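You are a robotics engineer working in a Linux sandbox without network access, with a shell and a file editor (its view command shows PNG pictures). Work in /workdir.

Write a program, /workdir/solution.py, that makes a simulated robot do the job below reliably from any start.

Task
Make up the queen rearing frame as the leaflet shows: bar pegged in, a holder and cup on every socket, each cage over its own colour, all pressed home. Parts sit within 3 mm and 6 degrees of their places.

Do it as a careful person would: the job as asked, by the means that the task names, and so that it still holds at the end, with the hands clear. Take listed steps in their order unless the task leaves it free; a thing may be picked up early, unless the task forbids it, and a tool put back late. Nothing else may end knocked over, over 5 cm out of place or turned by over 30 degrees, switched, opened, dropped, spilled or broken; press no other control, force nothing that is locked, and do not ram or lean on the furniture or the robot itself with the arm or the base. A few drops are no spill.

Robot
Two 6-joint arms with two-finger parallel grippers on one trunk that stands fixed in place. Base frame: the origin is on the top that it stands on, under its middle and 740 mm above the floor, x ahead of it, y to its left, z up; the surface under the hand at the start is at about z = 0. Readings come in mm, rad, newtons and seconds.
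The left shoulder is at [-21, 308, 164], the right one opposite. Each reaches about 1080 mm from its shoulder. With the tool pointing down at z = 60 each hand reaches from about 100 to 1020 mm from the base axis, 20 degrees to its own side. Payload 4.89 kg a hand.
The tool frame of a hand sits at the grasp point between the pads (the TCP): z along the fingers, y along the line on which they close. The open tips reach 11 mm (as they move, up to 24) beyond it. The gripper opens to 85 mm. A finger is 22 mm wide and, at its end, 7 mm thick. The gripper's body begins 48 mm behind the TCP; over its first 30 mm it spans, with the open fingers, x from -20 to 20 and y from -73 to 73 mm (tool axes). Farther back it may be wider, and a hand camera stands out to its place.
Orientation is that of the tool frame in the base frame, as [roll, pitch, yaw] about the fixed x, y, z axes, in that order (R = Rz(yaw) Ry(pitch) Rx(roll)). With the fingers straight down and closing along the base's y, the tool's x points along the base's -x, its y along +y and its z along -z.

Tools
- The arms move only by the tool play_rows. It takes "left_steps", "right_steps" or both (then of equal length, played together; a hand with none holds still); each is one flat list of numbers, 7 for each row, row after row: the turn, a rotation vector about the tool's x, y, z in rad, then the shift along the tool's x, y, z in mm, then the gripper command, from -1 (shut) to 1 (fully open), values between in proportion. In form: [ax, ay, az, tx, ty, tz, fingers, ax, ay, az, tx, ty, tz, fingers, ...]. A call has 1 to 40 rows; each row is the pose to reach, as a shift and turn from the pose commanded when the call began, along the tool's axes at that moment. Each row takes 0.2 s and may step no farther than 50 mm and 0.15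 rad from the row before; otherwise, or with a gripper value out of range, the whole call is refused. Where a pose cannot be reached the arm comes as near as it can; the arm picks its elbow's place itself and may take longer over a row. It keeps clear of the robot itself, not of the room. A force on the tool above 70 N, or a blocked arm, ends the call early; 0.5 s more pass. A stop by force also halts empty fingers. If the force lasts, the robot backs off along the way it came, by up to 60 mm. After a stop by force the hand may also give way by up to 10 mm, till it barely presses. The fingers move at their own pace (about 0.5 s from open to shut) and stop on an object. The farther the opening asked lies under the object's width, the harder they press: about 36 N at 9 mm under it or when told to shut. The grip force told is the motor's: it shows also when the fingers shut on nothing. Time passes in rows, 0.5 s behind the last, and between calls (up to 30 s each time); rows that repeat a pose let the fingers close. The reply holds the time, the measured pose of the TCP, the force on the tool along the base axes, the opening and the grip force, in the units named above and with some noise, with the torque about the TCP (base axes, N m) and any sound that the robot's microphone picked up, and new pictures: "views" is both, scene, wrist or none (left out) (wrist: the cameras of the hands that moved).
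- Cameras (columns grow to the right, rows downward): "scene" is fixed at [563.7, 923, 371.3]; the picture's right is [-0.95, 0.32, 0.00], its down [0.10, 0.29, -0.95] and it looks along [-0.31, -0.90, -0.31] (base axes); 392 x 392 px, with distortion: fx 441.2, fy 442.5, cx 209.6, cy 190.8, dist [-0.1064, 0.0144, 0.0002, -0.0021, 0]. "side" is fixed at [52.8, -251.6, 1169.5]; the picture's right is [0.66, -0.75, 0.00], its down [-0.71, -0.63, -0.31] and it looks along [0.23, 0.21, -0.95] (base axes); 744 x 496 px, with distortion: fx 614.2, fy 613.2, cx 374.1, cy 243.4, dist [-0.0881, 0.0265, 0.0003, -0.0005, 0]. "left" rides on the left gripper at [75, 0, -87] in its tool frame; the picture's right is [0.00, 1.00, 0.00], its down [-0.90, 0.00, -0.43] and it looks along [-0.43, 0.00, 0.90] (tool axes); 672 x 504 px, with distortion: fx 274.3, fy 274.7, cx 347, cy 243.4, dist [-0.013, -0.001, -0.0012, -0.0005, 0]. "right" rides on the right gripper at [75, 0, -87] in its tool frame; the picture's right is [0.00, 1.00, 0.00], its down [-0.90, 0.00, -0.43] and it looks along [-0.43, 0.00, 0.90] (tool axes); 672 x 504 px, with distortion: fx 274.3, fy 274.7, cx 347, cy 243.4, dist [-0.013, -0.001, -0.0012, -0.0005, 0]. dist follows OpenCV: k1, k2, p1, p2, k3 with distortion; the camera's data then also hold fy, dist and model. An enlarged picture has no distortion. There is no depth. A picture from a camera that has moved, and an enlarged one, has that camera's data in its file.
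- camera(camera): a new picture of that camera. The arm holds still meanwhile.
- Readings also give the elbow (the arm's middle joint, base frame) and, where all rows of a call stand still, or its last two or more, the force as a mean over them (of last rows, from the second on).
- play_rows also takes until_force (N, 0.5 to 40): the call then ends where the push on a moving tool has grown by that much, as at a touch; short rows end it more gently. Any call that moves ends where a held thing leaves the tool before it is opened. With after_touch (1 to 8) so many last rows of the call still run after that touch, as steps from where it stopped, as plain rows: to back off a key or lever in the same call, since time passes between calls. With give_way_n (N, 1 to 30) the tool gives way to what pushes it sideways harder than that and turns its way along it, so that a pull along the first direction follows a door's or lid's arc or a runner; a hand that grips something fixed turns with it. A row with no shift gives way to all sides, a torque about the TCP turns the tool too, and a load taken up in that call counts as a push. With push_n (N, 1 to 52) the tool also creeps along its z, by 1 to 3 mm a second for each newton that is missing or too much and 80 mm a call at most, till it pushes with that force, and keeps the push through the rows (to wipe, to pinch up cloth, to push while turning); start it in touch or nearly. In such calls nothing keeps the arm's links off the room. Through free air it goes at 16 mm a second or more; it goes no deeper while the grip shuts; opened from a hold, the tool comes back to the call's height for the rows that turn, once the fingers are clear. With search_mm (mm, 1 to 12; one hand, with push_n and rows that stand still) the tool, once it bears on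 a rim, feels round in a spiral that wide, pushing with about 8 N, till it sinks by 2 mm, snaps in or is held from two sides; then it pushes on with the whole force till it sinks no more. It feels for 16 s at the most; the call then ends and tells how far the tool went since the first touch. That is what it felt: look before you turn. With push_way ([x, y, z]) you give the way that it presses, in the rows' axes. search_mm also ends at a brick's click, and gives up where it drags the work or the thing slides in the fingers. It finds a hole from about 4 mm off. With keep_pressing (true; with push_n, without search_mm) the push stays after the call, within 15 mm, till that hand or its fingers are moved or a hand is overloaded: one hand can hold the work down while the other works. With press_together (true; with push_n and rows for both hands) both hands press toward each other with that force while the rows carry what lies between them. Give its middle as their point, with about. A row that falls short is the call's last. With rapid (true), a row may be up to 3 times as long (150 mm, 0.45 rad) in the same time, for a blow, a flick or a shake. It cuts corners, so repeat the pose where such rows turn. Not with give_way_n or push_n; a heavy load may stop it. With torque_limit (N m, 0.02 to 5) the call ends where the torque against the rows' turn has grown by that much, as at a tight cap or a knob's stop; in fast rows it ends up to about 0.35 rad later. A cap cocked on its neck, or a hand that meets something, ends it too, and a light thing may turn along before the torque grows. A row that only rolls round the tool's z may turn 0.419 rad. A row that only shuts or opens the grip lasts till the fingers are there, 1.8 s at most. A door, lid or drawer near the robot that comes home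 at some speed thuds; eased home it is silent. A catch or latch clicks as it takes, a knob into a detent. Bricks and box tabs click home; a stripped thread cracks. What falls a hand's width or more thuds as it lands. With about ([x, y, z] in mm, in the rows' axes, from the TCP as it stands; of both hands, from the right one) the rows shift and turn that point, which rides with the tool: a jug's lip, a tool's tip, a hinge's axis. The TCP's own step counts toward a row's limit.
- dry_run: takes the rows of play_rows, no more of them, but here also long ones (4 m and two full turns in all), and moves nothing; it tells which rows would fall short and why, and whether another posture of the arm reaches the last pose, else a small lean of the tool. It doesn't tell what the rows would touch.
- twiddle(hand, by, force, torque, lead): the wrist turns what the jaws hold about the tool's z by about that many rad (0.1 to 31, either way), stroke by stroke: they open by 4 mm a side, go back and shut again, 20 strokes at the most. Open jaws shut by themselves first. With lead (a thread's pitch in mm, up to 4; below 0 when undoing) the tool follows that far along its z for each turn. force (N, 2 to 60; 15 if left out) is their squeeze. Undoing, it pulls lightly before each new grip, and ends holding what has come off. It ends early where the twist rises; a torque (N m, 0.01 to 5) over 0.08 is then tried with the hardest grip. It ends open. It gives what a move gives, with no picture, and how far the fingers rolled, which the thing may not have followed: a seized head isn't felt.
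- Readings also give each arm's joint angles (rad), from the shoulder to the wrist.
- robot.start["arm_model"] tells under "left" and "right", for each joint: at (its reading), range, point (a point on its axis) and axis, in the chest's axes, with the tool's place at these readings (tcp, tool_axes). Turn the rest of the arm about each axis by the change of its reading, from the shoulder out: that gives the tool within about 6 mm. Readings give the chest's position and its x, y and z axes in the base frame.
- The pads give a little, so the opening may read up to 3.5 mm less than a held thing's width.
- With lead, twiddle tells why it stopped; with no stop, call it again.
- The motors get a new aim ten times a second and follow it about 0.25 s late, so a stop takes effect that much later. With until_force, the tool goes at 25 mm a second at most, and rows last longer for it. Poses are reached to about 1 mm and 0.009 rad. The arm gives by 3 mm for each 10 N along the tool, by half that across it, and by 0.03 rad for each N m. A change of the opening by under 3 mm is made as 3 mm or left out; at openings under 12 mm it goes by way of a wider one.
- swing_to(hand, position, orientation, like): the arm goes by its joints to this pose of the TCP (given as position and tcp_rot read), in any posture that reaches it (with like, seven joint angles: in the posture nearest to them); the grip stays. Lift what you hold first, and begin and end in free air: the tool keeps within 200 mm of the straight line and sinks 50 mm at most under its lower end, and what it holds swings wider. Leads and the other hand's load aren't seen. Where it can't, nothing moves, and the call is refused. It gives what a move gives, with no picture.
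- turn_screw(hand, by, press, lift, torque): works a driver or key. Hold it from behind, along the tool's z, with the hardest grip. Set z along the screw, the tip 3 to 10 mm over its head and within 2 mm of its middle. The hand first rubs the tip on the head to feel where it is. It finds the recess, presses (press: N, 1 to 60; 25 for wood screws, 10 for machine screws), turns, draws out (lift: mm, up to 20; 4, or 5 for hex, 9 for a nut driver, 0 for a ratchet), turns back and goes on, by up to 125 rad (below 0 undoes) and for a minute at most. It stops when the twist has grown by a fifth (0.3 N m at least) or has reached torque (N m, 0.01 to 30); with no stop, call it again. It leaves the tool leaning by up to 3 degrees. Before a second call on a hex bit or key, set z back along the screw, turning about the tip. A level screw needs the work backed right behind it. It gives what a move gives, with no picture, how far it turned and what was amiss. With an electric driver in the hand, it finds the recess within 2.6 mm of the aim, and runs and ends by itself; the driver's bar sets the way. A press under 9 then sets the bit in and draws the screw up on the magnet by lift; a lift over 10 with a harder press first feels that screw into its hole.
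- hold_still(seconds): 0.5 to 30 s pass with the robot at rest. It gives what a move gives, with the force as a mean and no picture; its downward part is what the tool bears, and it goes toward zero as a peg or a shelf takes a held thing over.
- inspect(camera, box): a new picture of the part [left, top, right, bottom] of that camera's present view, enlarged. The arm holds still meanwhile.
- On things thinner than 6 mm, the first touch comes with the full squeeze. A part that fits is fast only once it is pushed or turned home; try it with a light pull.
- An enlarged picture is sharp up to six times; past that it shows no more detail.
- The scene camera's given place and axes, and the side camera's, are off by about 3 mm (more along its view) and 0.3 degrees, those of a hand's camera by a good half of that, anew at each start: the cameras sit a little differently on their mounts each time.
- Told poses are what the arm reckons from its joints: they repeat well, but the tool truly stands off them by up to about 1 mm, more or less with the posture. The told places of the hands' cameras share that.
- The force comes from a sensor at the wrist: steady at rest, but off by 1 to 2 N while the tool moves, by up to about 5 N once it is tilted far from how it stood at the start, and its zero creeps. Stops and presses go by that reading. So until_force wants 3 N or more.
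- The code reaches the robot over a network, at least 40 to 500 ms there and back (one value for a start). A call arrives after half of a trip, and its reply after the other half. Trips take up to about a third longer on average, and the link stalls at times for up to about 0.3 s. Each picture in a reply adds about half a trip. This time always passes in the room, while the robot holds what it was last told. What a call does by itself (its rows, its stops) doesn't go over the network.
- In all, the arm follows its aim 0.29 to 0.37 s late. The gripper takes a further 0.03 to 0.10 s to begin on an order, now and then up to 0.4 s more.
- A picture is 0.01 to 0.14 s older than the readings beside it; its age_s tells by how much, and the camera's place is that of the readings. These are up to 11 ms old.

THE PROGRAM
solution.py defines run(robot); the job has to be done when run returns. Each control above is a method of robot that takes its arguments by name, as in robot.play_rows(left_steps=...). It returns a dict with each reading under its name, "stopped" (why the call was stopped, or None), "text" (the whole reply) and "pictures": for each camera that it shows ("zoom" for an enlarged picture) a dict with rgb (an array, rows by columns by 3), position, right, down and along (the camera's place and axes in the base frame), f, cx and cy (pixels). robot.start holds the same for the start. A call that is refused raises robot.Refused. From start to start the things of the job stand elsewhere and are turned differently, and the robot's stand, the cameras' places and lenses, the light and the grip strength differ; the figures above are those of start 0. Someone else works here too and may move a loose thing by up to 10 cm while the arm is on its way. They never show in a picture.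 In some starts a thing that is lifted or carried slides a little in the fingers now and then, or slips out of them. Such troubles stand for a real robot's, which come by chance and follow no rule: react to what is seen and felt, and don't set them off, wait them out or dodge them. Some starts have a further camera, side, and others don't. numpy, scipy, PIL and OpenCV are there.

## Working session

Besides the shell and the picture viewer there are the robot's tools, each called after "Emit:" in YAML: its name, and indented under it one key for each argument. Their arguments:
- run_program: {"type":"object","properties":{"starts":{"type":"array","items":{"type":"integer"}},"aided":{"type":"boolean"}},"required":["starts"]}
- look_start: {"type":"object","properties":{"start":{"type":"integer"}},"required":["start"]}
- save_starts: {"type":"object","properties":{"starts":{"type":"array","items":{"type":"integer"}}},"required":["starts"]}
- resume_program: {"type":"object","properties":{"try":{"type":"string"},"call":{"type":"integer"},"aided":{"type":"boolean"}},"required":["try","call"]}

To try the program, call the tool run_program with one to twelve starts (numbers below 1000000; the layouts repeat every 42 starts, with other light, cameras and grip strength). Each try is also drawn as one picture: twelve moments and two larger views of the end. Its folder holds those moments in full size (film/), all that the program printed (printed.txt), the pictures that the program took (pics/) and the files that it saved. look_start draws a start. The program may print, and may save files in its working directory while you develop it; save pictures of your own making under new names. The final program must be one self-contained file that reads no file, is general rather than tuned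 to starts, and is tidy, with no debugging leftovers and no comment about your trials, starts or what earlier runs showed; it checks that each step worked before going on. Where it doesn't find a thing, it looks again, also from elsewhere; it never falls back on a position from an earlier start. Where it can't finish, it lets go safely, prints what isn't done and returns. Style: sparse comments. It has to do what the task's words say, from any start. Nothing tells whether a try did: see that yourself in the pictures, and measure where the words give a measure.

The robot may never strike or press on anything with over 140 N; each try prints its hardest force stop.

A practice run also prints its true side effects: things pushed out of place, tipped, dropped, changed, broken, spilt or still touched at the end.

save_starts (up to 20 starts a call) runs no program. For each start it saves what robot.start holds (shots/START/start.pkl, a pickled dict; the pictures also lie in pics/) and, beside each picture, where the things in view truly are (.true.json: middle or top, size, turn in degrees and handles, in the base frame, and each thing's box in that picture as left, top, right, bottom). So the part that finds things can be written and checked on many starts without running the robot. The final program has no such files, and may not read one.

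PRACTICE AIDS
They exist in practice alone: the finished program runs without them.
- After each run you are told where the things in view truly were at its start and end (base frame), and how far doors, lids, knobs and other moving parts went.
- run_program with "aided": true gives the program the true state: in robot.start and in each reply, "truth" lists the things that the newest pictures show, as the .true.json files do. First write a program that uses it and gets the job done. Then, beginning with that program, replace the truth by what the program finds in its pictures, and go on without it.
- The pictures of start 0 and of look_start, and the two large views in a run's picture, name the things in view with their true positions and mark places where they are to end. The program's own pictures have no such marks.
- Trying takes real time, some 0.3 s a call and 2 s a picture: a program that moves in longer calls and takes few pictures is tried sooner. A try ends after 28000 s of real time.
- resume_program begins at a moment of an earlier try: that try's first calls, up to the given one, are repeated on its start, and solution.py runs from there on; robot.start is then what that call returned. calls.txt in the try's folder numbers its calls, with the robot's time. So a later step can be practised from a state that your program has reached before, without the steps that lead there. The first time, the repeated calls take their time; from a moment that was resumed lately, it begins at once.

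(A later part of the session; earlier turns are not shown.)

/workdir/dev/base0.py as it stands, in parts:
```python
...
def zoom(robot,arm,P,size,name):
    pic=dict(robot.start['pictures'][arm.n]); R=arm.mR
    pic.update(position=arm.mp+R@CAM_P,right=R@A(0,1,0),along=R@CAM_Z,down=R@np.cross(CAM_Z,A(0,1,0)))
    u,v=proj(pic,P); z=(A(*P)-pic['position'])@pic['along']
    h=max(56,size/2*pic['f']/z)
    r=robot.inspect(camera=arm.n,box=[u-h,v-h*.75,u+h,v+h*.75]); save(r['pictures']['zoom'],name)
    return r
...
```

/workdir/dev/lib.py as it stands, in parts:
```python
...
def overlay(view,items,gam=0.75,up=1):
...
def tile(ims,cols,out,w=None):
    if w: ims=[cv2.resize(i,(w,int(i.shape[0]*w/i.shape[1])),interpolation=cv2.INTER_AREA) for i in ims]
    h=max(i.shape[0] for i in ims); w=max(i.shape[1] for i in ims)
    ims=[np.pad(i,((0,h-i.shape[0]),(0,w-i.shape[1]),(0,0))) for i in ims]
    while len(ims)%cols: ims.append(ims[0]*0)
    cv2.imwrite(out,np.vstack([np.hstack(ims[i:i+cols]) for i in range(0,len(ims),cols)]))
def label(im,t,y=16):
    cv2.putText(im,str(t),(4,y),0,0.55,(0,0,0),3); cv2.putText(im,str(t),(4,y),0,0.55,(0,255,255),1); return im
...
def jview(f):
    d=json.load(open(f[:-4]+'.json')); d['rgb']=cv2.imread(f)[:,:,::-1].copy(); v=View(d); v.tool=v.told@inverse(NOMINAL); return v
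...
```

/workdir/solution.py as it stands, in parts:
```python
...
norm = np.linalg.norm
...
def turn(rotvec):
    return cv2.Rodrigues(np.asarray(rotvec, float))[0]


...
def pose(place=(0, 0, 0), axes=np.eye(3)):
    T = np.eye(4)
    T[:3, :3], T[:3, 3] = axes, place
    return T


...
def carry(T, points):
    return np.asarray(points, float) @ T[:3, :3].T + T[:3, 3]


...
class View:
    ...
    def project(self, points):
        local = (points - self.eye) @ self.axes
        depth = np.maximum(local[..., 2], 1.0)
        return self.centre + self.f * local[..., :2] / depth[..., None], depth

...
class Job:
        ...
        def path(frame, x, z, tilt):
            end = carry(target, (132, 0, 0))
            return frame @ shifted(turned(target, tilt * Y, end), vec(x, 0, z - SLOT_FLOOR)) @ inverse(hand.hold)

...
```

View /workdir/tmp/a.png

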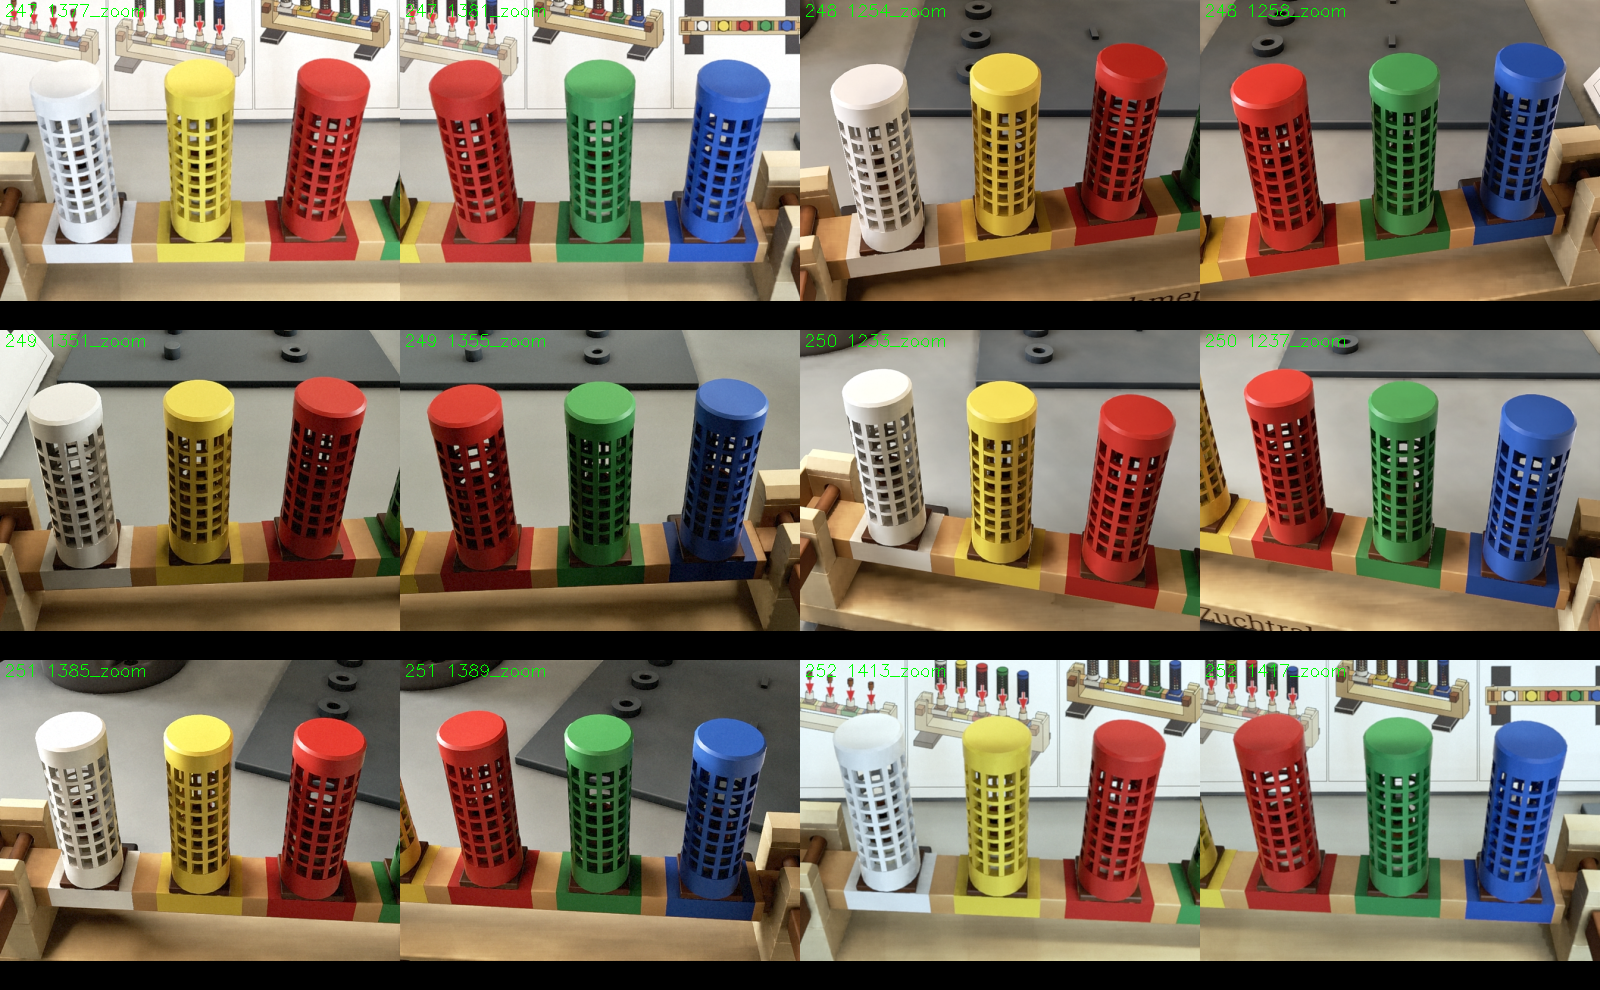

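View /workdir/tmp/b.png

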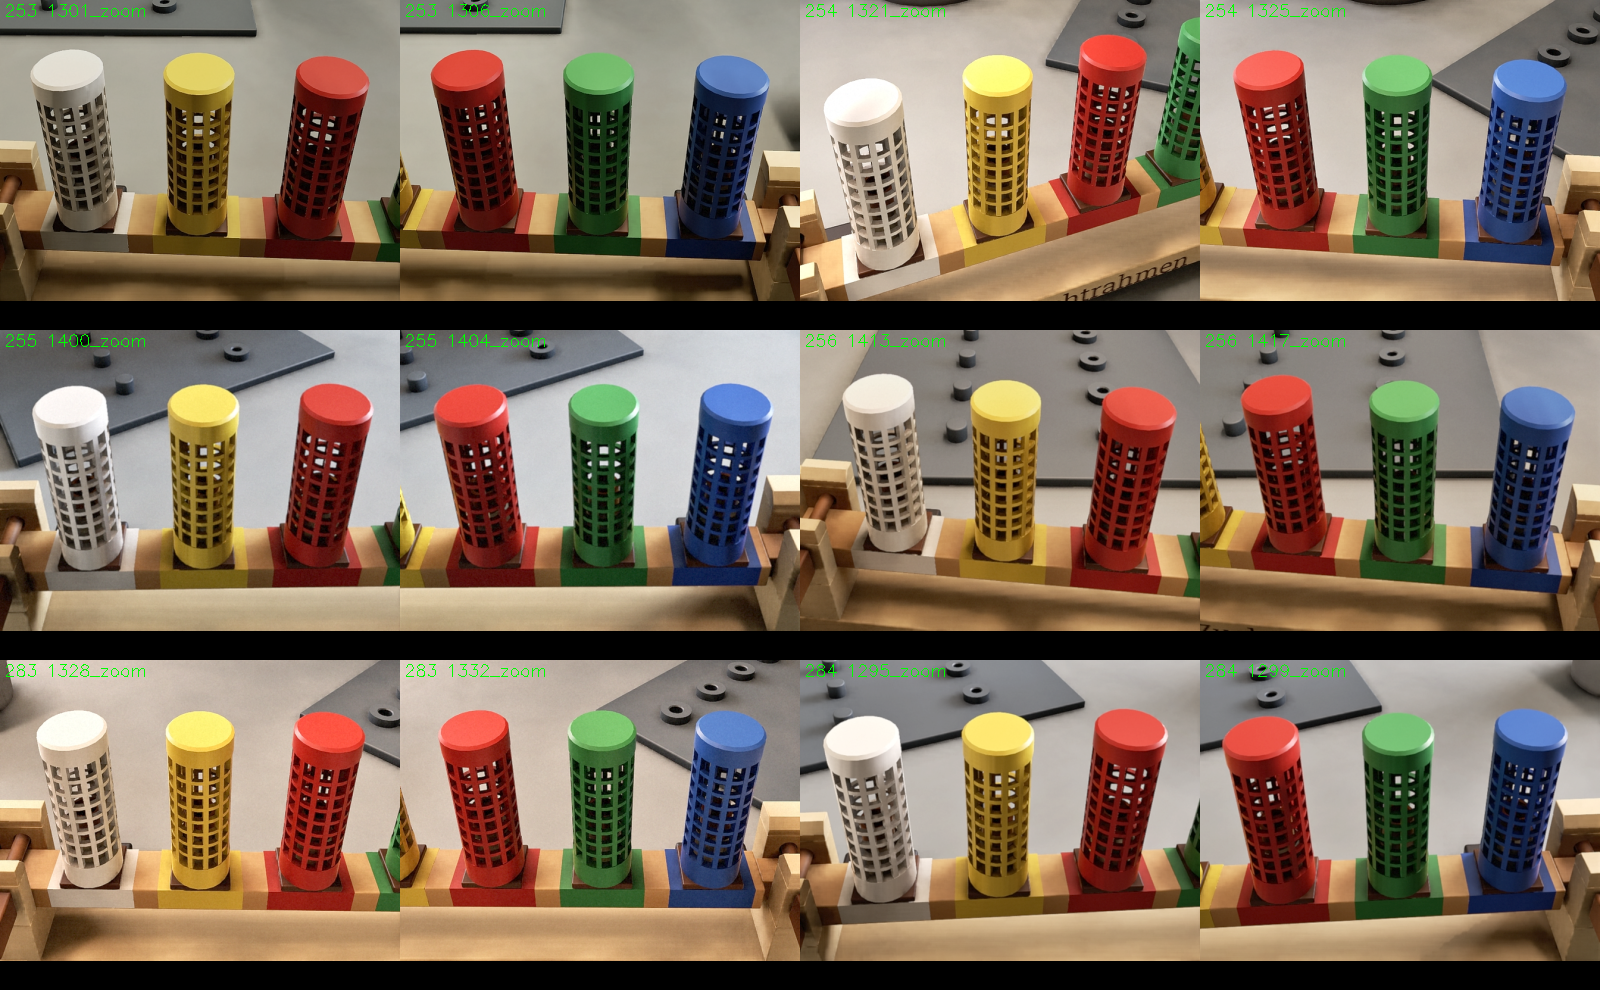

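```bash
cd /workdir && cat > dev/endpegs.py <<'E'
import sys; sys.path.insert(0,'/workdir/dev')
from lib import *
run,out=sys.argv[1:3]; ims=[]
for a in sys.argv[3:]:
    s,p=a.split(':'); x,y,yaw=map(float,p.split(',')); F=pose((x,y,0),turn(np.radians(yaw)*Z))
    files=sorted(glob.glob(f'/workdir/runs/{run}_start{s}/pics/*zoom.png'),key=lambda f:int(os.path.basename(f).split('_')[0]))[-4:]
    for f in files[1::2]:
        v=jview(f); c=min((v.project(carry(F,(e*122,-22,66)))[0] for e in(1,-1)),key=lambda px:norm(px-v.size/2))
        im=cv2.getRectSubPix(overlay(v,[],0.65),(300,260),tuple(map(float,c)))
        if v.axes[2,1]>0: im=im[::-1,::-1].copy()
        ims.append(label(im,s))
tile(ims,6,out,260)
E
python3 dev/endpegs.py 065 tmp/a.png 247:413,138,-90 248:357,170,9 249:362,170,-177 250:301,81,-10 251:310,170,19 252:428,26,-93 253:246,110,178 254:308,126,41 255:364,-66,158 256:345,68,174 283:353,24,44 284:347,154,161; grep -il "force" runs/065_*/printed.txt; cmp solution.py tmp/final_v4.py
```

```text
(no output)
```

View /workdir/tmp/a.png

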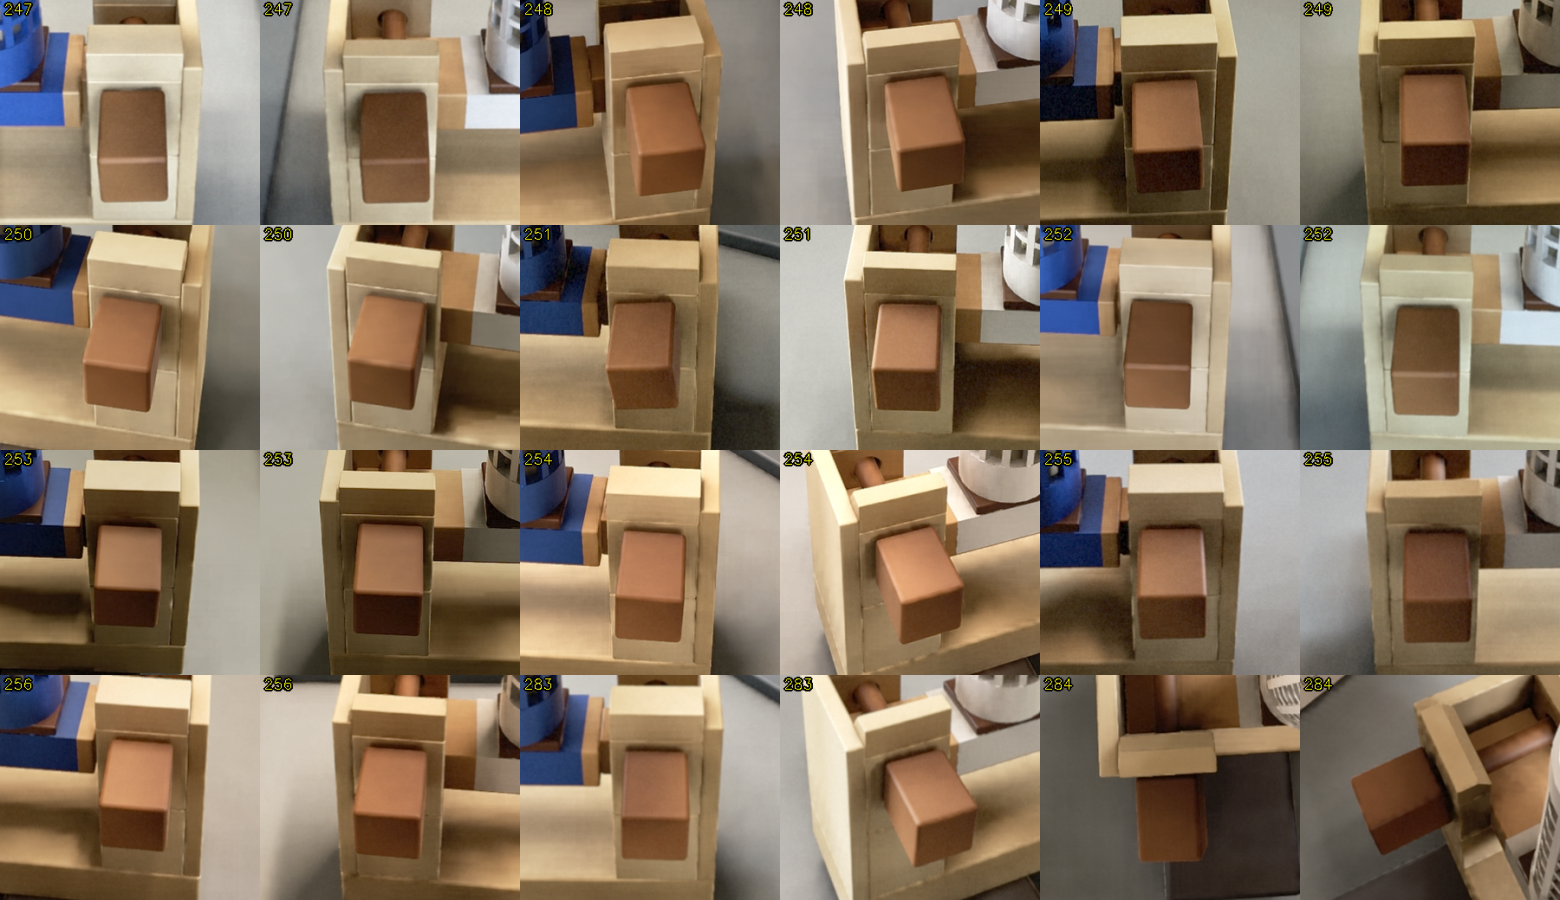

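Emit:
run_program:
  starts: [257,258,259,260,261,262,263,264,265,266,267,268]

```text
start 257: the program ran to its end; ended at 2674 s after 1342 calls; force stops 0; side effects: none; picture: runs/066_start257/film.png
truly, at the start (base frame, mm): rearing frame middle [374.0, 2.0, 41.0], turned -150.0 degrees; cell bar middle [462.0, 345.0, 19.0], turned -91.0 degrees; locking peg middle [405.0, 407.0, 15.0], turned -6.0 degrees; locking peg middle [340.0, 490.0, 15.0], turned 42.0 degrees; cell cup middle [401.0, -242.0, 17.0], turned -135.0 degrees; cell cup middle [389.0, -403.0, 17.0], turned 172.0 degrees; cell cup middle [393.0, -372.0, 17.0], turned 54.0 degrees; cell cup middle [342.0, -259.0, 17.0], turned -25.0 degrees; cell cup middle [340.0, -201.0, 17.0], turned -90.0 degrees; cup holder middle [207.0, 348.0, 8.0], turned 75.0 degrees; queen cage middle [527.0, -386.0, 20.0], turned -14.0 degrees; cup holder middle [213.0, 458.0, 11.0], turned 166.0 degrees; queen cage middle [385.0, -312.0, 20.0], turned -175.0 degrees; cup holder middle [243.0, 153.0, 8.0], turned -133.0 degrees; queen cage middle [400.0, -174.0, 20.0], turned -152.0 degrees; cup holder middle [234.0, 345.0, 16.0], turned -58.0 degrees
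truly, at the end (base frame, mm): rearing frame middle [374.0, 1.0, 41.0], turned -151.0 degrees; cell bar middle [374.0, 0.0, 61.0], turned -151.0 degrees; locking peg middle [477.0, 67.0, 66.0], turned -150.0 degrees; locking peg middle [264.0, -52.0, 66.0], turned -150.0 degrees; cell cup middle [335.0, -22.0, 88.0], turned -91.0 degrees; cell cup middle [450.0, 43.0, 88.0], turned 147.0 degrees; cell cup middle [412.0, 22.0, 88.0], turned 64.0 degrees; cell cup middle [374.0, 0.0, 88.0], turned 22.0 degrees; cell cup middle [297.0, -43.0, 88.0], turned -52.0 degrees; cup holder middle [412.0, 22.0, 76.0], turned 173.0 degrees; queen cage middle [451.0, 43.0, 99.0], turned 71.0 degrees; cup holder middle [451.0, 43.0, 76.0], turned -37.0 degrees; queen cage middle [412.0, 22.0, 99.0], turned 93.0 degrees; cup holder middle [297.0, -43.0, 76.0], turned 59.0 degrees; queen cage middle [374.0, 0.0, 99.0], turned 37.0 degrees; cup holder middle [374.0, 0.0, 76.0], turned -42.0 degrees
the holder on red: the holder is not where it was; looking again
the cage on green: the green cage is not where it was; looking again
the cage on white: the white cage is not where it was; looking again
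The frame is made up.

start 258: the program ran to its end; ended at 2475 s after 1248 calls; force stops 0; side effects: none; picture: runs/066_start258/film.png
truly, at the start (base frame, mm): rearing frame middle [370.0, 124.0, 41.0], turned -87.0 degrees; cell bar middle [465.0, 435.0, 19.0], turned -90.0 degrees; locking peg middle [532.0, 413.0, 15.0], turned -97.0 degrees; locking peg middle [416.0, 560.0, 15.0], turned 35.0 degrees; cell cup middle [309.0, -156.0, 17.0], turned -110.0 degrees; cell cup middle [494.0, -211.0, 17.0], turned 138.0 degrees; cell cup middle [493.0, -266.0, 17.0], turned -11.0 degrees; cell cup middle [402.0, -228.0, 17.0], turned -112.0 degrees; cell cup middle [464.0, -95.0, 17.0], turned -7.0 degrees; cup holder middle [237.0, 515.0, 16.0], turned 175.0 degrees; queen cage middle [363.0, -205.0, 20.0], turned 66.0 degrees; cup holder middle [277.0, 508.0, 16.0], turned -56.0 degrees; queen cage middle [379.0, -315.0, 19.0], turned 124.0 degrees; cup holder middle [179.0, 433.0, 8.0], turned -172.0 degrees; queen cage middle [490.0, 182.0, 12.0], turned -101.0 degrees; cup holder middle [248.0, 356.0, 16.0], turned -111.0 degrees
truly, at the end (base frame, mm): rearing frame middle [372.0, 123.0, 41.0], turned -87.0 degrees; cell bar middle [371.0, 123.0, 61.0], turned -87.0 degrees; locking peg middle [359.0, 244.0, 66.0], turned -87.0 degrees; locking peg middle [370.0, 1.0, 66.0], turned -88.0 degrees; cell cup middle [373.0, 79.0, 88.0], turned 85.0 degrees; cell cup middle [370.0, 167.0, 88.0], turned 23.0 degrees; cell cup middle [368.0, 211.0, 88.0], turned -110.0 degrees; cell cup middle [371.0, 123.0, 88.0], turned -169.0 degrees; cell cup middle [376.0, 35.0, 88.0], turned -58.0 degrees; queen cage middle [367.0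, 211.0, 99.0], turned -23.0 degrees; cup holder middle [367.0, 211.0, 76.0], turned 91.0 degrees; queen cage middle [369.0, 167.0, 99.0], turned -1.0 degrees; cup holder middle [369.0, 167.0, 76.0], turned -4.0 degrees; queen cage middle [371.0, 123.0, 99.0], turned 32.0 degrees; queen cage middle [374.0, 79.0, 99.0], turned 51.0 degrees; cup holder middle [371.0, 123.0, 76.0], turned 85.0 degrees
the holder on yellow: the holder is not in the fingers; looking again
The frame is made up.

start 259: the program ran to its end; ended at 2410 s after 1266 calls; force stops 0; side effects: none; picture: runs/066_start259/film.png
truly, at the start (base frame, mm): rearing frame middle [370.0, 30.0, 41.0], turned -90.0 degrees; cell bar middle [487.0, 379.0, 19.0], turned 98.0 degrees; locking peg middle [334.0, 391.0, 15.0], turned -26.0 degrees; locking peg middle [342.0, 225.0, 15.0], turned 24.0 degrees; cell cup middle [502.0, -346.0, 17.0], turned 56.0 degrees; cell cup middle [304.0, -319.0, 17.0], turned -153.0 degrees; cell cup middle [339.0, -250.0, 17.0], turned -163.0 degrees; cell cup middle [372.0, -210.0, 17.0], turned -122.0 degrees; cell cup middle [490.0, -252.0, 17.0], turned 111.0 degrees; cup holder middle [169.0, 352.0, 8.0], turned 136.0 degrees; queen cage middle [522.0, -306.0, 20.0], turned 4.0 degrees; cup holder middle [186.0, 435.0, 8.0], turned -66.0 degrees; queen cage middle [444.0, -293.0, 20.0], turned 30.0 degrees; cup holder middle [226.0, 327.0, 8.0], turned -140.0 degrees; queen cage middle [436.0, -135.0, 20.0], turned 115.0 degrees; cup holder middle [190.0, 161.0, 8.0], turned 118.0 degrees
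truly, at the end (base frame, mm): rearing frame middle [372.0, 29.0, 41.0], turned -90.0 degrees; cell bar middle [371.0, 29.0, 61.0], turned -90.0 degrees; locking peg middle [364.0, -93.0, 66.0], turned -90.0 degrees; locking peg middle [364.0, 152.0, 66.0], turned -90.0 degrees; cell cup middle [371.0, 117.0, 88.0], turned -57.0 degrees; cell cup middle [371.0, 72.0, 88.0], turned 94.0 degrees; cell cup middle [371.0, -15.0, 88.0], turned 97.0 degrees; cell cup middle [372.0, -59.0, 88.0], turned 122.0 degrees; cell cup middle [371.0, 28.0, 88.0], turned -162.0 degrees; cup holder middle [371.0, 29.0, 76.0], turned 60.0 degrees; queen cage middle [371.0, 117.0, 99.0], turned 78.0 degrees; cup holder middle [371.0, 117.0, 76.0], turned 60.0 degrees; queen cage middle [371.0, 73.0, 99.0], turned -176.0 degrees; cup holder middle [371.0, 73.0, 76.0], turned 47.0 degrees; queen cage middle [371.0, 29.0, 99.0], turned 1.0 degrees; cup holder middle [371.0, -59.0, 76.0], turned 60.0 degrees
the peg at the blue end: the peg is not in the fingers; looking again
The frame is made up.

start 260: the program ran to its end; ended at 2946 s after 1460 calls; force stops 0; side effects: none; picture: runs/066_start260/film.png
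truly, at the start (base frame, mm): rearing frame middle [254.0, -15.0, 41.0], turned 11.0 degrees; cell bar middle [449.0, 297.0, 19.0], turned 86.0 degrees; locking peg middle [370.0, 446.0, 15.0], turned 180.0 degrees; locking peg middle [307.0, 209.0, 15.0], turned -18.0 degrees; cell cup middle [324.0, -223.0, 17.0], turned 116.0 degrees; cell cup middle [503.0, -291.0, 9.0], turned 78.0 degrees; cell cup middle [457.0, -326.0, 17.0], turned -34.0 degrees; cell cup middle [447.0, -276.0, 17.0], turned 116.0 degrees; cell cup middle [549.0, -225.0, 9.0], turned 71.0 degrees; cup holder middle [210.0, 468.0, 16.0], turned -5.0 degrees; queen cage middle [318.0, -343.0, 20.0], turned 175.0 degrees; cup holder middle [173.0, 366.0, 8.0], turned 45.0 degrees; queen cage middle [520.0, -214.0, 12.0], turned -156.0 degrees; cup holder middle [189.0, 299.0, 16.0], turned -54.0 degrees; queen cage middle [446.0, -54.0, 12.0], turned 72.0 degrees; cup holder middle [109.0, 226.0, 8.0], turned 63.0 degrees
truly, at the end (base frame, mm): rearing frame middle [256.0, -13.0, 41.0], turned 11.0 degrees; cell bar middle [257.0, -13.0, 61.0], turned 11.0 degrees; locking peg middle [377.0, 2.0, 66.0], turned 11.0 degrees; locking peg middle [138.0, -43.0, 66.0], turned 11.0 degrees; cell cup middle [343.0, 3.0, 88.0], turned -89.0 degrees; cell cup middle [170.0, -30.0, 88.0], turned -118.0 degrees; cell cup middle [214.0, -22.0, 89.0], turned 171.0 degrees; cell cup middle [300.0, -5.0, 88.0], turned -44.0 degrees; cell cup middle [256.0, -14.0, 88.0], turned 160.0 degrees; cup holder middle [214.0, -22.0, 77.0], turned -35.0 degrees; queen cage middle [170.0, -30.0, 99.0], turned 135.0 degrees; cup holder middle [170.0, -30.0, 76.0], turned 8.0 degrees; queen cage middle [213.0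, -22.0, 99.0], turned -36.0 degrees; cup holder middle [257.0, -13.0, 76.0], turned 35.0 degrees; queen cage middle [257.0, -13.0, 99.0], turned 131.0 degrees; cup holder middle [300.0, -5.0, 76.0], turned -50.0 degrees
the cage on green: the green cage is not in the fingers; looking again
The frame is made up.

start 261: the program ran to its end; ended at 3021 s after 1523 calls; force stops 0; side effects: none; picture: runs/066_start261/film.png
truly, at the start (base frame, mm): rearing frame middle [336.0, 10.0, 41.0], turned -17.0 degrees; cell bar middle [465.0, 335.0, 19.0], turned -90.0 degrees; locking peg middle [338.0, 439.0, 15.0], turned 119.0 degrees; locking peg middle [431.0, 276.0, 15.0], turned 175.0 degrees; cell cup middle [500.0, -381.0, 17.0], turned 109.0 degrees; cell cup middle [405.0, -238.0, 17.0], turned -145.0 degrees; cell cup middle [490.0, -461.0, 9.0], turned 13.0 degrees; cell cup middle [327.0, -127.0, 9.0], turned 94.0 degrees; cell cup middle [466.0, -259.0, 17.0], turned -46.0 degrees; cup holder middle [179.0, 371.0, 8.0], turned -73.0 degrees; queen cage middle [354.0, -265.0, 20.0], turned -58.0 degrees; cup holder middle [251.0, 408.0, 16.0], turned 14.0 degrees; queen cage middle [511.0, -338.0, 19.0], turned -57.0 degrees; cup holder middle [221.0, 259.0, 11.0], turned 163.0 degrees; queen cage middle [460.0, -152.0, 19.0], turned -172.0 degrees; cup holder middle [150.0, 254.0, 8.0], turned -152.0 degrees
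truly, at the end (base frame, mm): rearing frame middle [339.0, 12.0, 41.0], turned -16.0 degrees; cell bar middle [339.0, 12.0, 61.0], turned -16.0 degrees; locking peg middle [453.0, -29.0, 66.0], turned -16.0 degrees; locking peg middle [219.0, 39.0, 66.0], turned -16.0 degrees; cell cup middle [296.0, 25.0, 88.0], turned -63.0 degrees; cell cup middle [381.0, 0.0, 88.0], turned -48.0 degrees; cell cup middle [254.0, 37.0, 88.0], turned -11.0 degrees; cell cup middle [423.0, -12.0, 88.0], turned 94.0 degrees; cell cup middle [338.0, 12.0, 88.0], turned 140.0 degrees; cup holder middle [254.0, 37.0, 76.0], turned 24.0 degrees; queen cage middle [254.0, 37.0, 99.0], turned 49.0 degrees; cup holder middle [339.0, 12.0, 76.0], turned 69.0 degrees; queen cage middle [296.0, 25.0, 99.0], turned -105.0 degrees; cup holder middle [296.0, 25.0, 76.0], turned -94.0 degrees; queen cage middle [339.0, 12.0, 99.0], turned 110.0 degrees; cup holder middle [423.0, -12.0, 76.0], turned 79.0 degrees
The frame is made up.

start 262: the program ran to its end; ended at 2407 s after 1259 calls; force stops 0; side effects: none; picture: runs/066_start262/film.png
truly, at the start (base frame, mm): rearing frame middle [328.0, 158.0, 41.0], turned 178.0 degrees; cell bar middle [527.0, 525.0, 19.0], turned 106.0 degrees; locking peg middle [368.0, 556.0, 15.0], turned 170.0 degrees; locking peg middle [427.0, 368.0, 15.0], turned 39.0 degrees; cell cup middle [308.0, -3.0, 6.0], turned -1.0 degrees; cell cup middle [364.0, -183.0, 17.0], turned -78.0 degrees; cell cup middle [387.0, -221.0, 17.0], turned 43.0 degrees; cell cup middle [321.0, -311.0, 17.0], turned 124.0 degrees; cell cup middle [493.0, -323.0, 9.0], turned -32.0 degrees; cup holder middle [246.0, 569.0, 16.0], turned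 83.0 degrees; queen cage middle [428.0, -297.0, 20.0], turned 160.0 degrees; cup holder middle [283.0, 457.0, 16.0], turned -162.0 degrees; queen cage middle [517.0, -223.0, 20.0], turned 117.0 degrees; cup holder middle [194.0, 319.0, 8.0], turned 167.0 degrees; queen cage middle [356.0, -85.0, 20.0], turned 88.0 degrees; cup holder middle [249.0, 359.0, 16.0], turned 7.0 degrees
truly, at the end (base frame, mm): rearing frame middle [327.0, 157.0, 41.0], turned 178.0 degrees; cell bar middle [327.0, 157.0, 61.0], turned 178.0 degrees; locking peg middle [205.0, 169.0, 66.0], turned 178.0 degrees; locking peg middle [450.0, 160.0, 66.0], turned -2.0 degrees; cell cup middle [371.0, 156.0, 88.0], turned 48.0 degrees; cell cup middle [239.0, 160.0, 88.0], turned -57.0 degrees; cell cup middle [415.0, 154.0, 88.0], turned 113.0 degrees; cell cup middle [283.0, 158.0, 88.0], turned 176.0 degrees; cell cup middle [327.0, 157.0, 88.0], turned 141.0 degrees; cup holder middle [371.0, 156.0, 76.0], turned 19.0 degrees; queen cage middle [415.0, 154.0, 99.0], turned -74.0 degrees; cup holder middle [327.0, 157.0, 76.0], turned 39.0 degrees; queen cage middle [371.0, 156.0, 99.0], turned -29.0 degrees; cup holder middle [239.0, 160.0, 76.0], turned 73.0 degrees; queen cage middle [327.0, 157.0, 99.0], turned -28.0 degrees; cup holder middle [283.0, 158.0, 76.0], turned -11.0 degrees
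the peg at the white end: the peg is not in the fingers; looking again
the cup on green: the cup is not in the fingers; looking again
The frame is made up.

start 263: the program ran to its end; ended at 2500 s after 1200 calls; force stops 0; side effects: none; picture: runs/066_start263/film.png
truly, at the start (base frame, mm): rearing frame middle [367.0, 21.0, 41.0], turned -89.0 degrees; cell bar middle [470.0, 439.0, 19.0], turned 81.0 degrees; locking peg middle [365.0, 436.0, 15.0], turned 91.0 degrees; locking peg middle [417.0, 252.0, 15.0], turned 91.0 degrees; cell cup middle [489.0, -197.0, 17.0], turned -138.0 degrees; cell cup middle [324.0, -151.0, 17.0], turned 94.0 degrees; cell cup middle [518.0, -240.0, 17.0], turned -25.0 degrees; cell cup middle [308.0, -414.0, 17.0], turned 64.0 degrees; cell cup middle [373.0, -342.0, 17.0], turned 21.0 degrees; cup holder middle [278.0, 462.0, 16.0], turned -91.0 degrees; queen cage middle [537.0, -342.0, 17.0], turned -92.0 degrees; cup holder middle [178.0, 389.0, 8.0], turned -117.0 degrees; queen cage middle [358.0, -304.0, 20.0], turned 65.0 degrees; cup holder middle [179.0, 255.0, 8.0], turned -147.0 degrees; queen cage middle [489.0, -1.0, 12.0], turned 139.0 degrees; cup holder middle [257.0, 198.0, 16.0], turned -94.0 degrees
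truly, at the end (base frame, mm): rearing frame middle [371.0, 20.0, 41.0], turned -89.0 degrees; cell bar middle [370.0, 19.0, 61.0], turned -89.0 degrees; locking peg middle [364.0, -103.0, 66.0], turned -90.0 degrees; locking peg middle [362.0, 142.0, 66.0], turned -89.0 degrees; cell cup middle [370.0, -25.0, 88.0], turned -69.0 degrees; cell cup middle [371.0, -69.0, 88.0], turned 160.0 degrees; cell cup middle [370.0, 19.0, 88.0], turned 77.0 degrees; cell cup middle [369.0, 107.0, 88.0], turned 128.0 degrees; cup holder middle [371.0, -25.0, 76.0], turned 48.0 degrees; queen cage middle [369.0, 107.0, 99.0], turned 103.0 degrees; cup holder middle [369.0, 107.0, 76.0], turned 59.0 degrees; queen cage middle [370.0, 63.0, 99.0], turned -89.0 degrees; cup holder middle [370.0, 19.0, 76.0], turned 50.0 degrees; queen cage middle [370.0, 19.0, 99.0], turned 121.0 degrees; cup holder middle [370.0, 63.0, 76.0], turned -5.0 degrees; queen cage middle [371.0, -25.0, 99.0], turned 115.0 degrees
The frame is made up.

start 264: the program ran to its end; ended at 2742 s after 1267 calls; force stops 0; side effects: none; picture: runs/066_start264/film.png
truly, at the start (base frame, mm): rearing frame middle [369.0, 121.0, 41.0], turned 176.0 degrees; cell bar middle [531.0, 503.0, 18.0], turned -76.0 degrees; locking peg middle [365.0, 364.0, 15.0], turned 180.0 degrees; locking peg middle [350.0, 553.0, 15.0], turned -85.0 degrees; cell cup middle [351.0, -56.0, 17.0], turned -162.0 degrees; cell cup middle [570.0, -149.0, 6.0], turned 119.0 degrees; cell cup middle [311.0, -107.0, 17.0], turned 67.0 degrees; cell cup middle [462.0, -206.0, 17.0], turned 98.0 degrees; cell cup middle [385.0, -245.0, 17.0], turned -167.0 degrees; cup holder middle [258.0, 544.0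, 16.0], turned -45.0 degrees; queen cage middle [498.0, -364.0, 12.0], turned 120.0 degrees; cup holder middle [175.0, 492.0, 8.0], turned -152.0 degrees; queen cage middle [502.0, -202.0, 20.0], turned 173.0 degrees; cup holder middle [261.0, 273.0, 11.0], turned -92.0 degrees; queen cage middle [402.0, -76.0, 20.0], turned 146.0 degrees; cup holder middle [272.0, 426.0, 16.0], turned -43.0 degrees
truly, at the end (base frame, mm): rearing frame middle [369.0, 119.0, 41.0], turned 177.0 degrees; cell bar middle [369.0, 119.0, 61.0], turned 177.0 degrees; locking peg middle [491.0, 120.0, 66.0], turned 177.0 degrees; locking peg middle [248.0, 134.0, 66.0], turned 176.0 degrees; cell cup middle [281.0, 125.0, 88.0], turned -175.0 degrees; cell cup middle [457.0, 115.0, 88.0], turned 171.0 degrees; cell cup middle [325.0, 122.0, 88.0], turned 24.0 degrees; cell cup middle [369.0, 120.0, 88.0], turned -5.0 degrees; cell cup middle [413.0, 117.0, 88.0], turned -132.0 degrees; cup holder middle [281.0, 125.0, 76.0], turned 78.0 degrees; queen cage middle [457.0, 114.0, 99.0], turned 88.0 degrees; cup holder middle [325.0, 122.0, 76.0], turned 86.0 degrees; queen cage middle [413.0, 117.0, 99.0], turned 90.0 degrees; cup holder middle [457.0, 114.0, 76.0], turned -161.0 degrees; queen cage middle [369.0, 119.0, 99.0], turned 121.0 degrees; cup holder middle [413.0, 117.0, 76.0], turned 76.0 degrees
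The frame is made up.

start 265: the program ran to its end; ended at 2603 s after 1331 calls; force stops 0; side effects: none; picture: runs/066_start265/film.png
truly, at the start (base frame, mm): rearing frame middle [379.0, -78.0, 41.0], turned -90.0 degrees; cell bar middle [528.0, 214.0, 19.0], turned -176.0 degrees; locking peg middle [412.0, 351.0, 15.0], turned 126.0 degrees; locking peg middle [407.0, 281.0, 15.0], turned 153.0 degrees; cell cup middle [487.0, -321.0, 17.0], turned 170.0 degrees; cell cup middle [361.0, -317.0, 17.0], turned -113.0 degrees; cell cup middle [327.0, -264.0, 17.0], turned 162.0 degrees; cell cup middle [501.0, -373.0, 17.0], turned -6.0 degrees; cell cup middle [364.0, -379.0, 17.0], turned 29.0 degrees; cup holder middle [130.0, 274.0, 8.0], turned -48.0 degrees; queen cage middle [471.0, -446.0, 20.0], turned 75.0 degrees; cup holder middle [180.0, 253.0, 8.0], turned -160.0 degrees; queen cage middle [404.0, -443.0, 20.0], turned 140.0 degrees; cup holder middle [191.0, 57.0, 8.0], turned -42.0 degrees; queen cage middle [488.0, -106.0, 12.0], turned 44.0 degrees; cup holder middle [246.0, 110.0, 16.0], turned 28.0 degrees
truly, at the end (base frame, mm): rearing frame middle [381.0, -79.0, 41.0], turned -91.0 degrees; cell bar middle [380.0, -80.0, 61.0], turned -91.0 degrees; locking peg middle [372.0, -201.0, 66.0], turned -91.0 degrees; locking peg middle [375.0, 43.0, 66.0], turned -91.0 degrees; cell cup middle [381.0, -80.0, 88.0], turned 62.0 degrees; cell cup middle [380.0, -124.0, 88.0], turned -19.0 degrees; cell cup middle [380.0, -168.0, 88.0], turned -127.0 degrees; cell cup middle [382.0, 8.0, 88.0], turned 158.0 degrees; cell cup middle [381.0, -36.0, 88.0], turned 172.0 degrees; cup holder middle [381.0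, 8.0, 76.0], turned 78.0 degrees; queen cage middle [381.0, 8.0, 99.0], turned 22.0 degrees; cup holder middle [380.0, -124.0, 76.0], turned 59.0 degrees; queen cage middle [381.0, -36.0, 99.0], turned 38.0 degrees; cup holder middle [381.0, -36.0, 76.0], turned 66.0 degrees; queen cage middle [380.0, -80.0, 99.0], turned -160.0 degrees; cup holder middle [380.0, -80.0, 76.0], turned 135.0 degrees
the cage on green: the green cage does not go in; looking again
The frame is made up.

start 266: the program ran to its end; ended at 2882 s after 1328 calls; force stops 0; side effects: none; picture: runs/066_start266/film.png
truly, at the start (base frame, mm): rearing frame middle [344.0, 138.0, 41.0], turned 86.0 degrees; cell bar middle [509.0, 436.0, 19.0], turned -3.0 degrees; locking peg middle [265.0, 591.0, 10.0], turned -12.0 degrees; locking peg middle [339.0, 505.0, 15.0], turned 145.0 degrees; cell cup middle [503.0, -188.0, 17.0], turned 58.0 degrees; cell cup middle [374.0, -102.0, 17.0], turned -13.0 degrees; cell cup middle [336.0, -28.0, 9.0], turned 160.0 degrees; cell cup middle [333.0, -194.0, 17.0], turned -118.0 degrees; cell cup middle [513.0, -241.0, 17.0], turned -179.0 degrees; cup holder middle [252.0, 518.0, 16.0], turned -123.0 degrees; queen cage middle [363.0, -128.0, 20.0], turned 25.0 degrees; cup holder middle [189.0, 505.0, 8.0], turned -149.0 degrees; queen cage middle [211.0, -367.0, 12.0], turned 49.0 degrees; cup holder middle [192.0, 415.0, 8.0], turned -155.0 degrees; queen cage middle [455.0, -18.0, 17.0], turned 30.0 degrees; cup holder middle [188.0, 251.0, 8.0], turned 124.0 degrees
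truly, at the end (base frame, mm): rearing frame middle [342.0, 139.0, 41.0], turned 87.0 degrees; cell bar middle [342.0, 139.0, 61.0], turned 87.0 degrees; locking peg middle [356.0, 260.0, 66.0], turned 86.0 degrees; locking peg middle [342.0, 17.0, 66.0], turned 87.0 degrees; cell cup middle [339.0, 94.0, 88.0], turned 162.0 degrees; cell cup middle [344.0, 182.0, 88.0], turned 56.0 degrees; cell cup middle [342.0, 138.0, 88.0], turned -39.0 degrees; cell cup middle [337.0, 51.0, 88.0], turned -147.0 degrees; cup holder middle [342.0, 139.0, 76.0], turned 90.0 degrees; queen cage middle [337.0, 51.0, 99.0], turned -37.0 degrees; cup holder middle [339.0, 95.0, 76.0], turned 72.0 degrees; queen cage middle [339.0, 95.0, 99.0], turned -112.0 degrees; queen cage middle [342.0, 139.0, 99.0], turned 10.0 degrees; queen cage middle [345.0, 182.0, 99.0], turned -7.0 degrees; cup holder middle [337.0, 51.0, 76.0], turned 66.0 degrees; queen cage middle [347.0, 226.0, 99.0], turned -12.0 degrees
the cup on white: the cup is not in the fingers; looking again
The frame is made up.

start 267: the program ran to its end; ended at 2901 s after 1292 calls; force stops 0; side effects: none; picture: runs/066_start267/film.png
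truly, at the start (base frame, mm): rearing frame middle [300.0, -67.0, 41.0], turned -39.0 degrees; cell bar middle [518.0, 324.0, 19.0], turned -72.0 degrees; locking peg middle [291.0, 398.0, 9.0], turned 2.0 degrees; locking peg middle [392.0, 237.0, 15.0], turned 1.0 degrees; cell cup middle [310.0, -457.0, 17.0], turned -118.0 degrees; cell cup middle [476.0, -481.0, 17.0], turned 105.0 degrees; cell cup middle [454.0, -393.0, 17.0], turned 168.0 degrees; cell cup middle [510.0, -505.0, 17.0], turned 152.0 degrees; cell cup middle [408.0, -370.0, 17.0], turned -44.0 degrees; cup holder middle [256.0, 257.0, 16.0], turned -123.0 degrees; queen cage middle [340.0, -525.0, 17.0], turned -3.0 degrees; cup holder middle [108.0, 282.0, 8.0], turned -122.0 degrees; queen cage middle [498.0, -398.0, 20.0], turned 92.0 degrees; cup holder middle [150.0, 143.0, 8.0], turned -167.0 degrees; queen cage middle [497.0, -40.0, 12.0], turned 81.0 degrees; cup holder middle [206.0, 157.0, 8.0], turned -65.0 degrees
truly, at the end (base frame, mm): rearing frame middle [302.0, -66.0, 41.0], turned -40.0 degrees; cell bar middle [302.0, -66.0, 61.0], turned -40.0 degrees; locking peg middle [391.0, -150.0, 66.0], turned -40.0 degrees; locking peg middle [203.0, 6.0, 66.0], turned -40.0 degrees; cell cup middle [302.0, -65.0, 88.0], turned 39.0 degrees; cell cup middle [268.0, -37.0, 88.0], turned 100.0 degrees; cell cup middle [336.0, -93.0, 88.0], turned -81.0 degrees; cell cup middle [234.0, -9.0, 88.0], turned -16.0 degrees; cell cup middle [370.0, -121.0, 88.0], turned 59.0 degrees; cup holder middle [268.0, -37.0, 76.0], turned 45.0 degrees; queen cage middle [234.0, -9.0, 99.0], turned 52.0 degrees; cup holder middle [234.0, -9.0, 76.0], turned -21.0 degrees; queen cage middle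 [268.0, -37.0, 99.0], turned -175.0 degrees; cup holder middle [370.0, -122.0, 76.0], turned 65.0 degrees; queen cage middle [302.0, -66.0, 99.0], turned 35.0 degrees; cup holder middle [302.0, -66.0, 76.0], turned 43.0 degrees
The frame is made up.

start 268: the program ran to its end; ended at 2406 s after 1260 calls; force stops 0; side effects: none; picture: runs/066_start268/film.png
truly, at the start (base frame, mm): rearing frame middle [309.0, 38.0, 41.0], turned 18.0 degrees; cell bar middle [492.0, 432.0, 19.0], turned 83.0 degrees; locking peg middle [315.0, 332.0, 15.0], turned -32.0 degrees; locking peg middle [382.0, 446.0, 15.0], turned 47.0 degrees; cell cup middle [331.0, -151.0, 17.0], turned -173.0 degrees; cell cup middle [352.0, -211.0, 17.0], turned -66.0 degrees; cell cup middle [480.0, -231.0, 17.0], turned -50.0 degrees; cell cup middle [494.0, -403.0, 17.0], turned 149.0 degrees; cell cup middle [426.0, -298.0, 17.0], turned 115.0 degrees; cup holder middle [220.0, 426.0, 8.0], turned -164.0 degrees; queen cage middle [361.0, -261.0, 20.0], turned 152.0 degrees; cup holder middle [168.0, 357.0, 8.0], turned -36.0 degrees; queen cage middle [410.0, -409.0, 19.0], turned -171.0 degrees; cup holder middle [221.0, 280.0, 11.0], turned 171.0 degrees; queen cage middle [337.0, -104.0, 16.0], turned -14.0 degrees; cup holder middle [247.0, 233.0, 16.0], turned 97.0 degrees
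truly, at the end (base frame, mm): rearing frame middle [311.0, 41.0, 41.0], turned 19.0 degrees; cell bar middle [310.0, 42.0, 61.0], turned 19.0 degrees; locking peg middle [429.0, 73.0, 66.0], turned 19.0 degrees; locking peg middle [198.0, -5.0, 66.0], turned 19.0 degrees; cell cup middle [394.0, 70.0, 88.0], turned -150.0 degrees; cell cup middle [352.0, 56.0, 88.0], turned 102.0 degrees; cell cup middle [269.0, 27.0, 88.0], turned 60.0 degrees; cell cup middle [227.0, 13.0, 88.0], turned 37.0 degrees; cell cup middle [310.0, 42.0, 88.0], turned 152.0 degrees; cup holder middle [227.0, 13.0, 76.0], turned -22.0 degrees; queen cage middle [227.0, 13.0, 99.0], turned -96.0 degrees; cup holder middle [269.0, 27.0, 76.0], turned 74.0 degrees; queen cage middle [269.0, 27.0, 99.0], turned -69.0 degrees; cup holder middle [352.0, 56.0, 76.0], turned 84.0 degrees; queen cage middle [310.0, 42.0, 99.0], turned -92.0 degrees; cup holder middle [394.0, 70.0, 76.0], turned 112.0 degrees
the cup on red: the cup is not where it was; looking again
The frame is made up.
```

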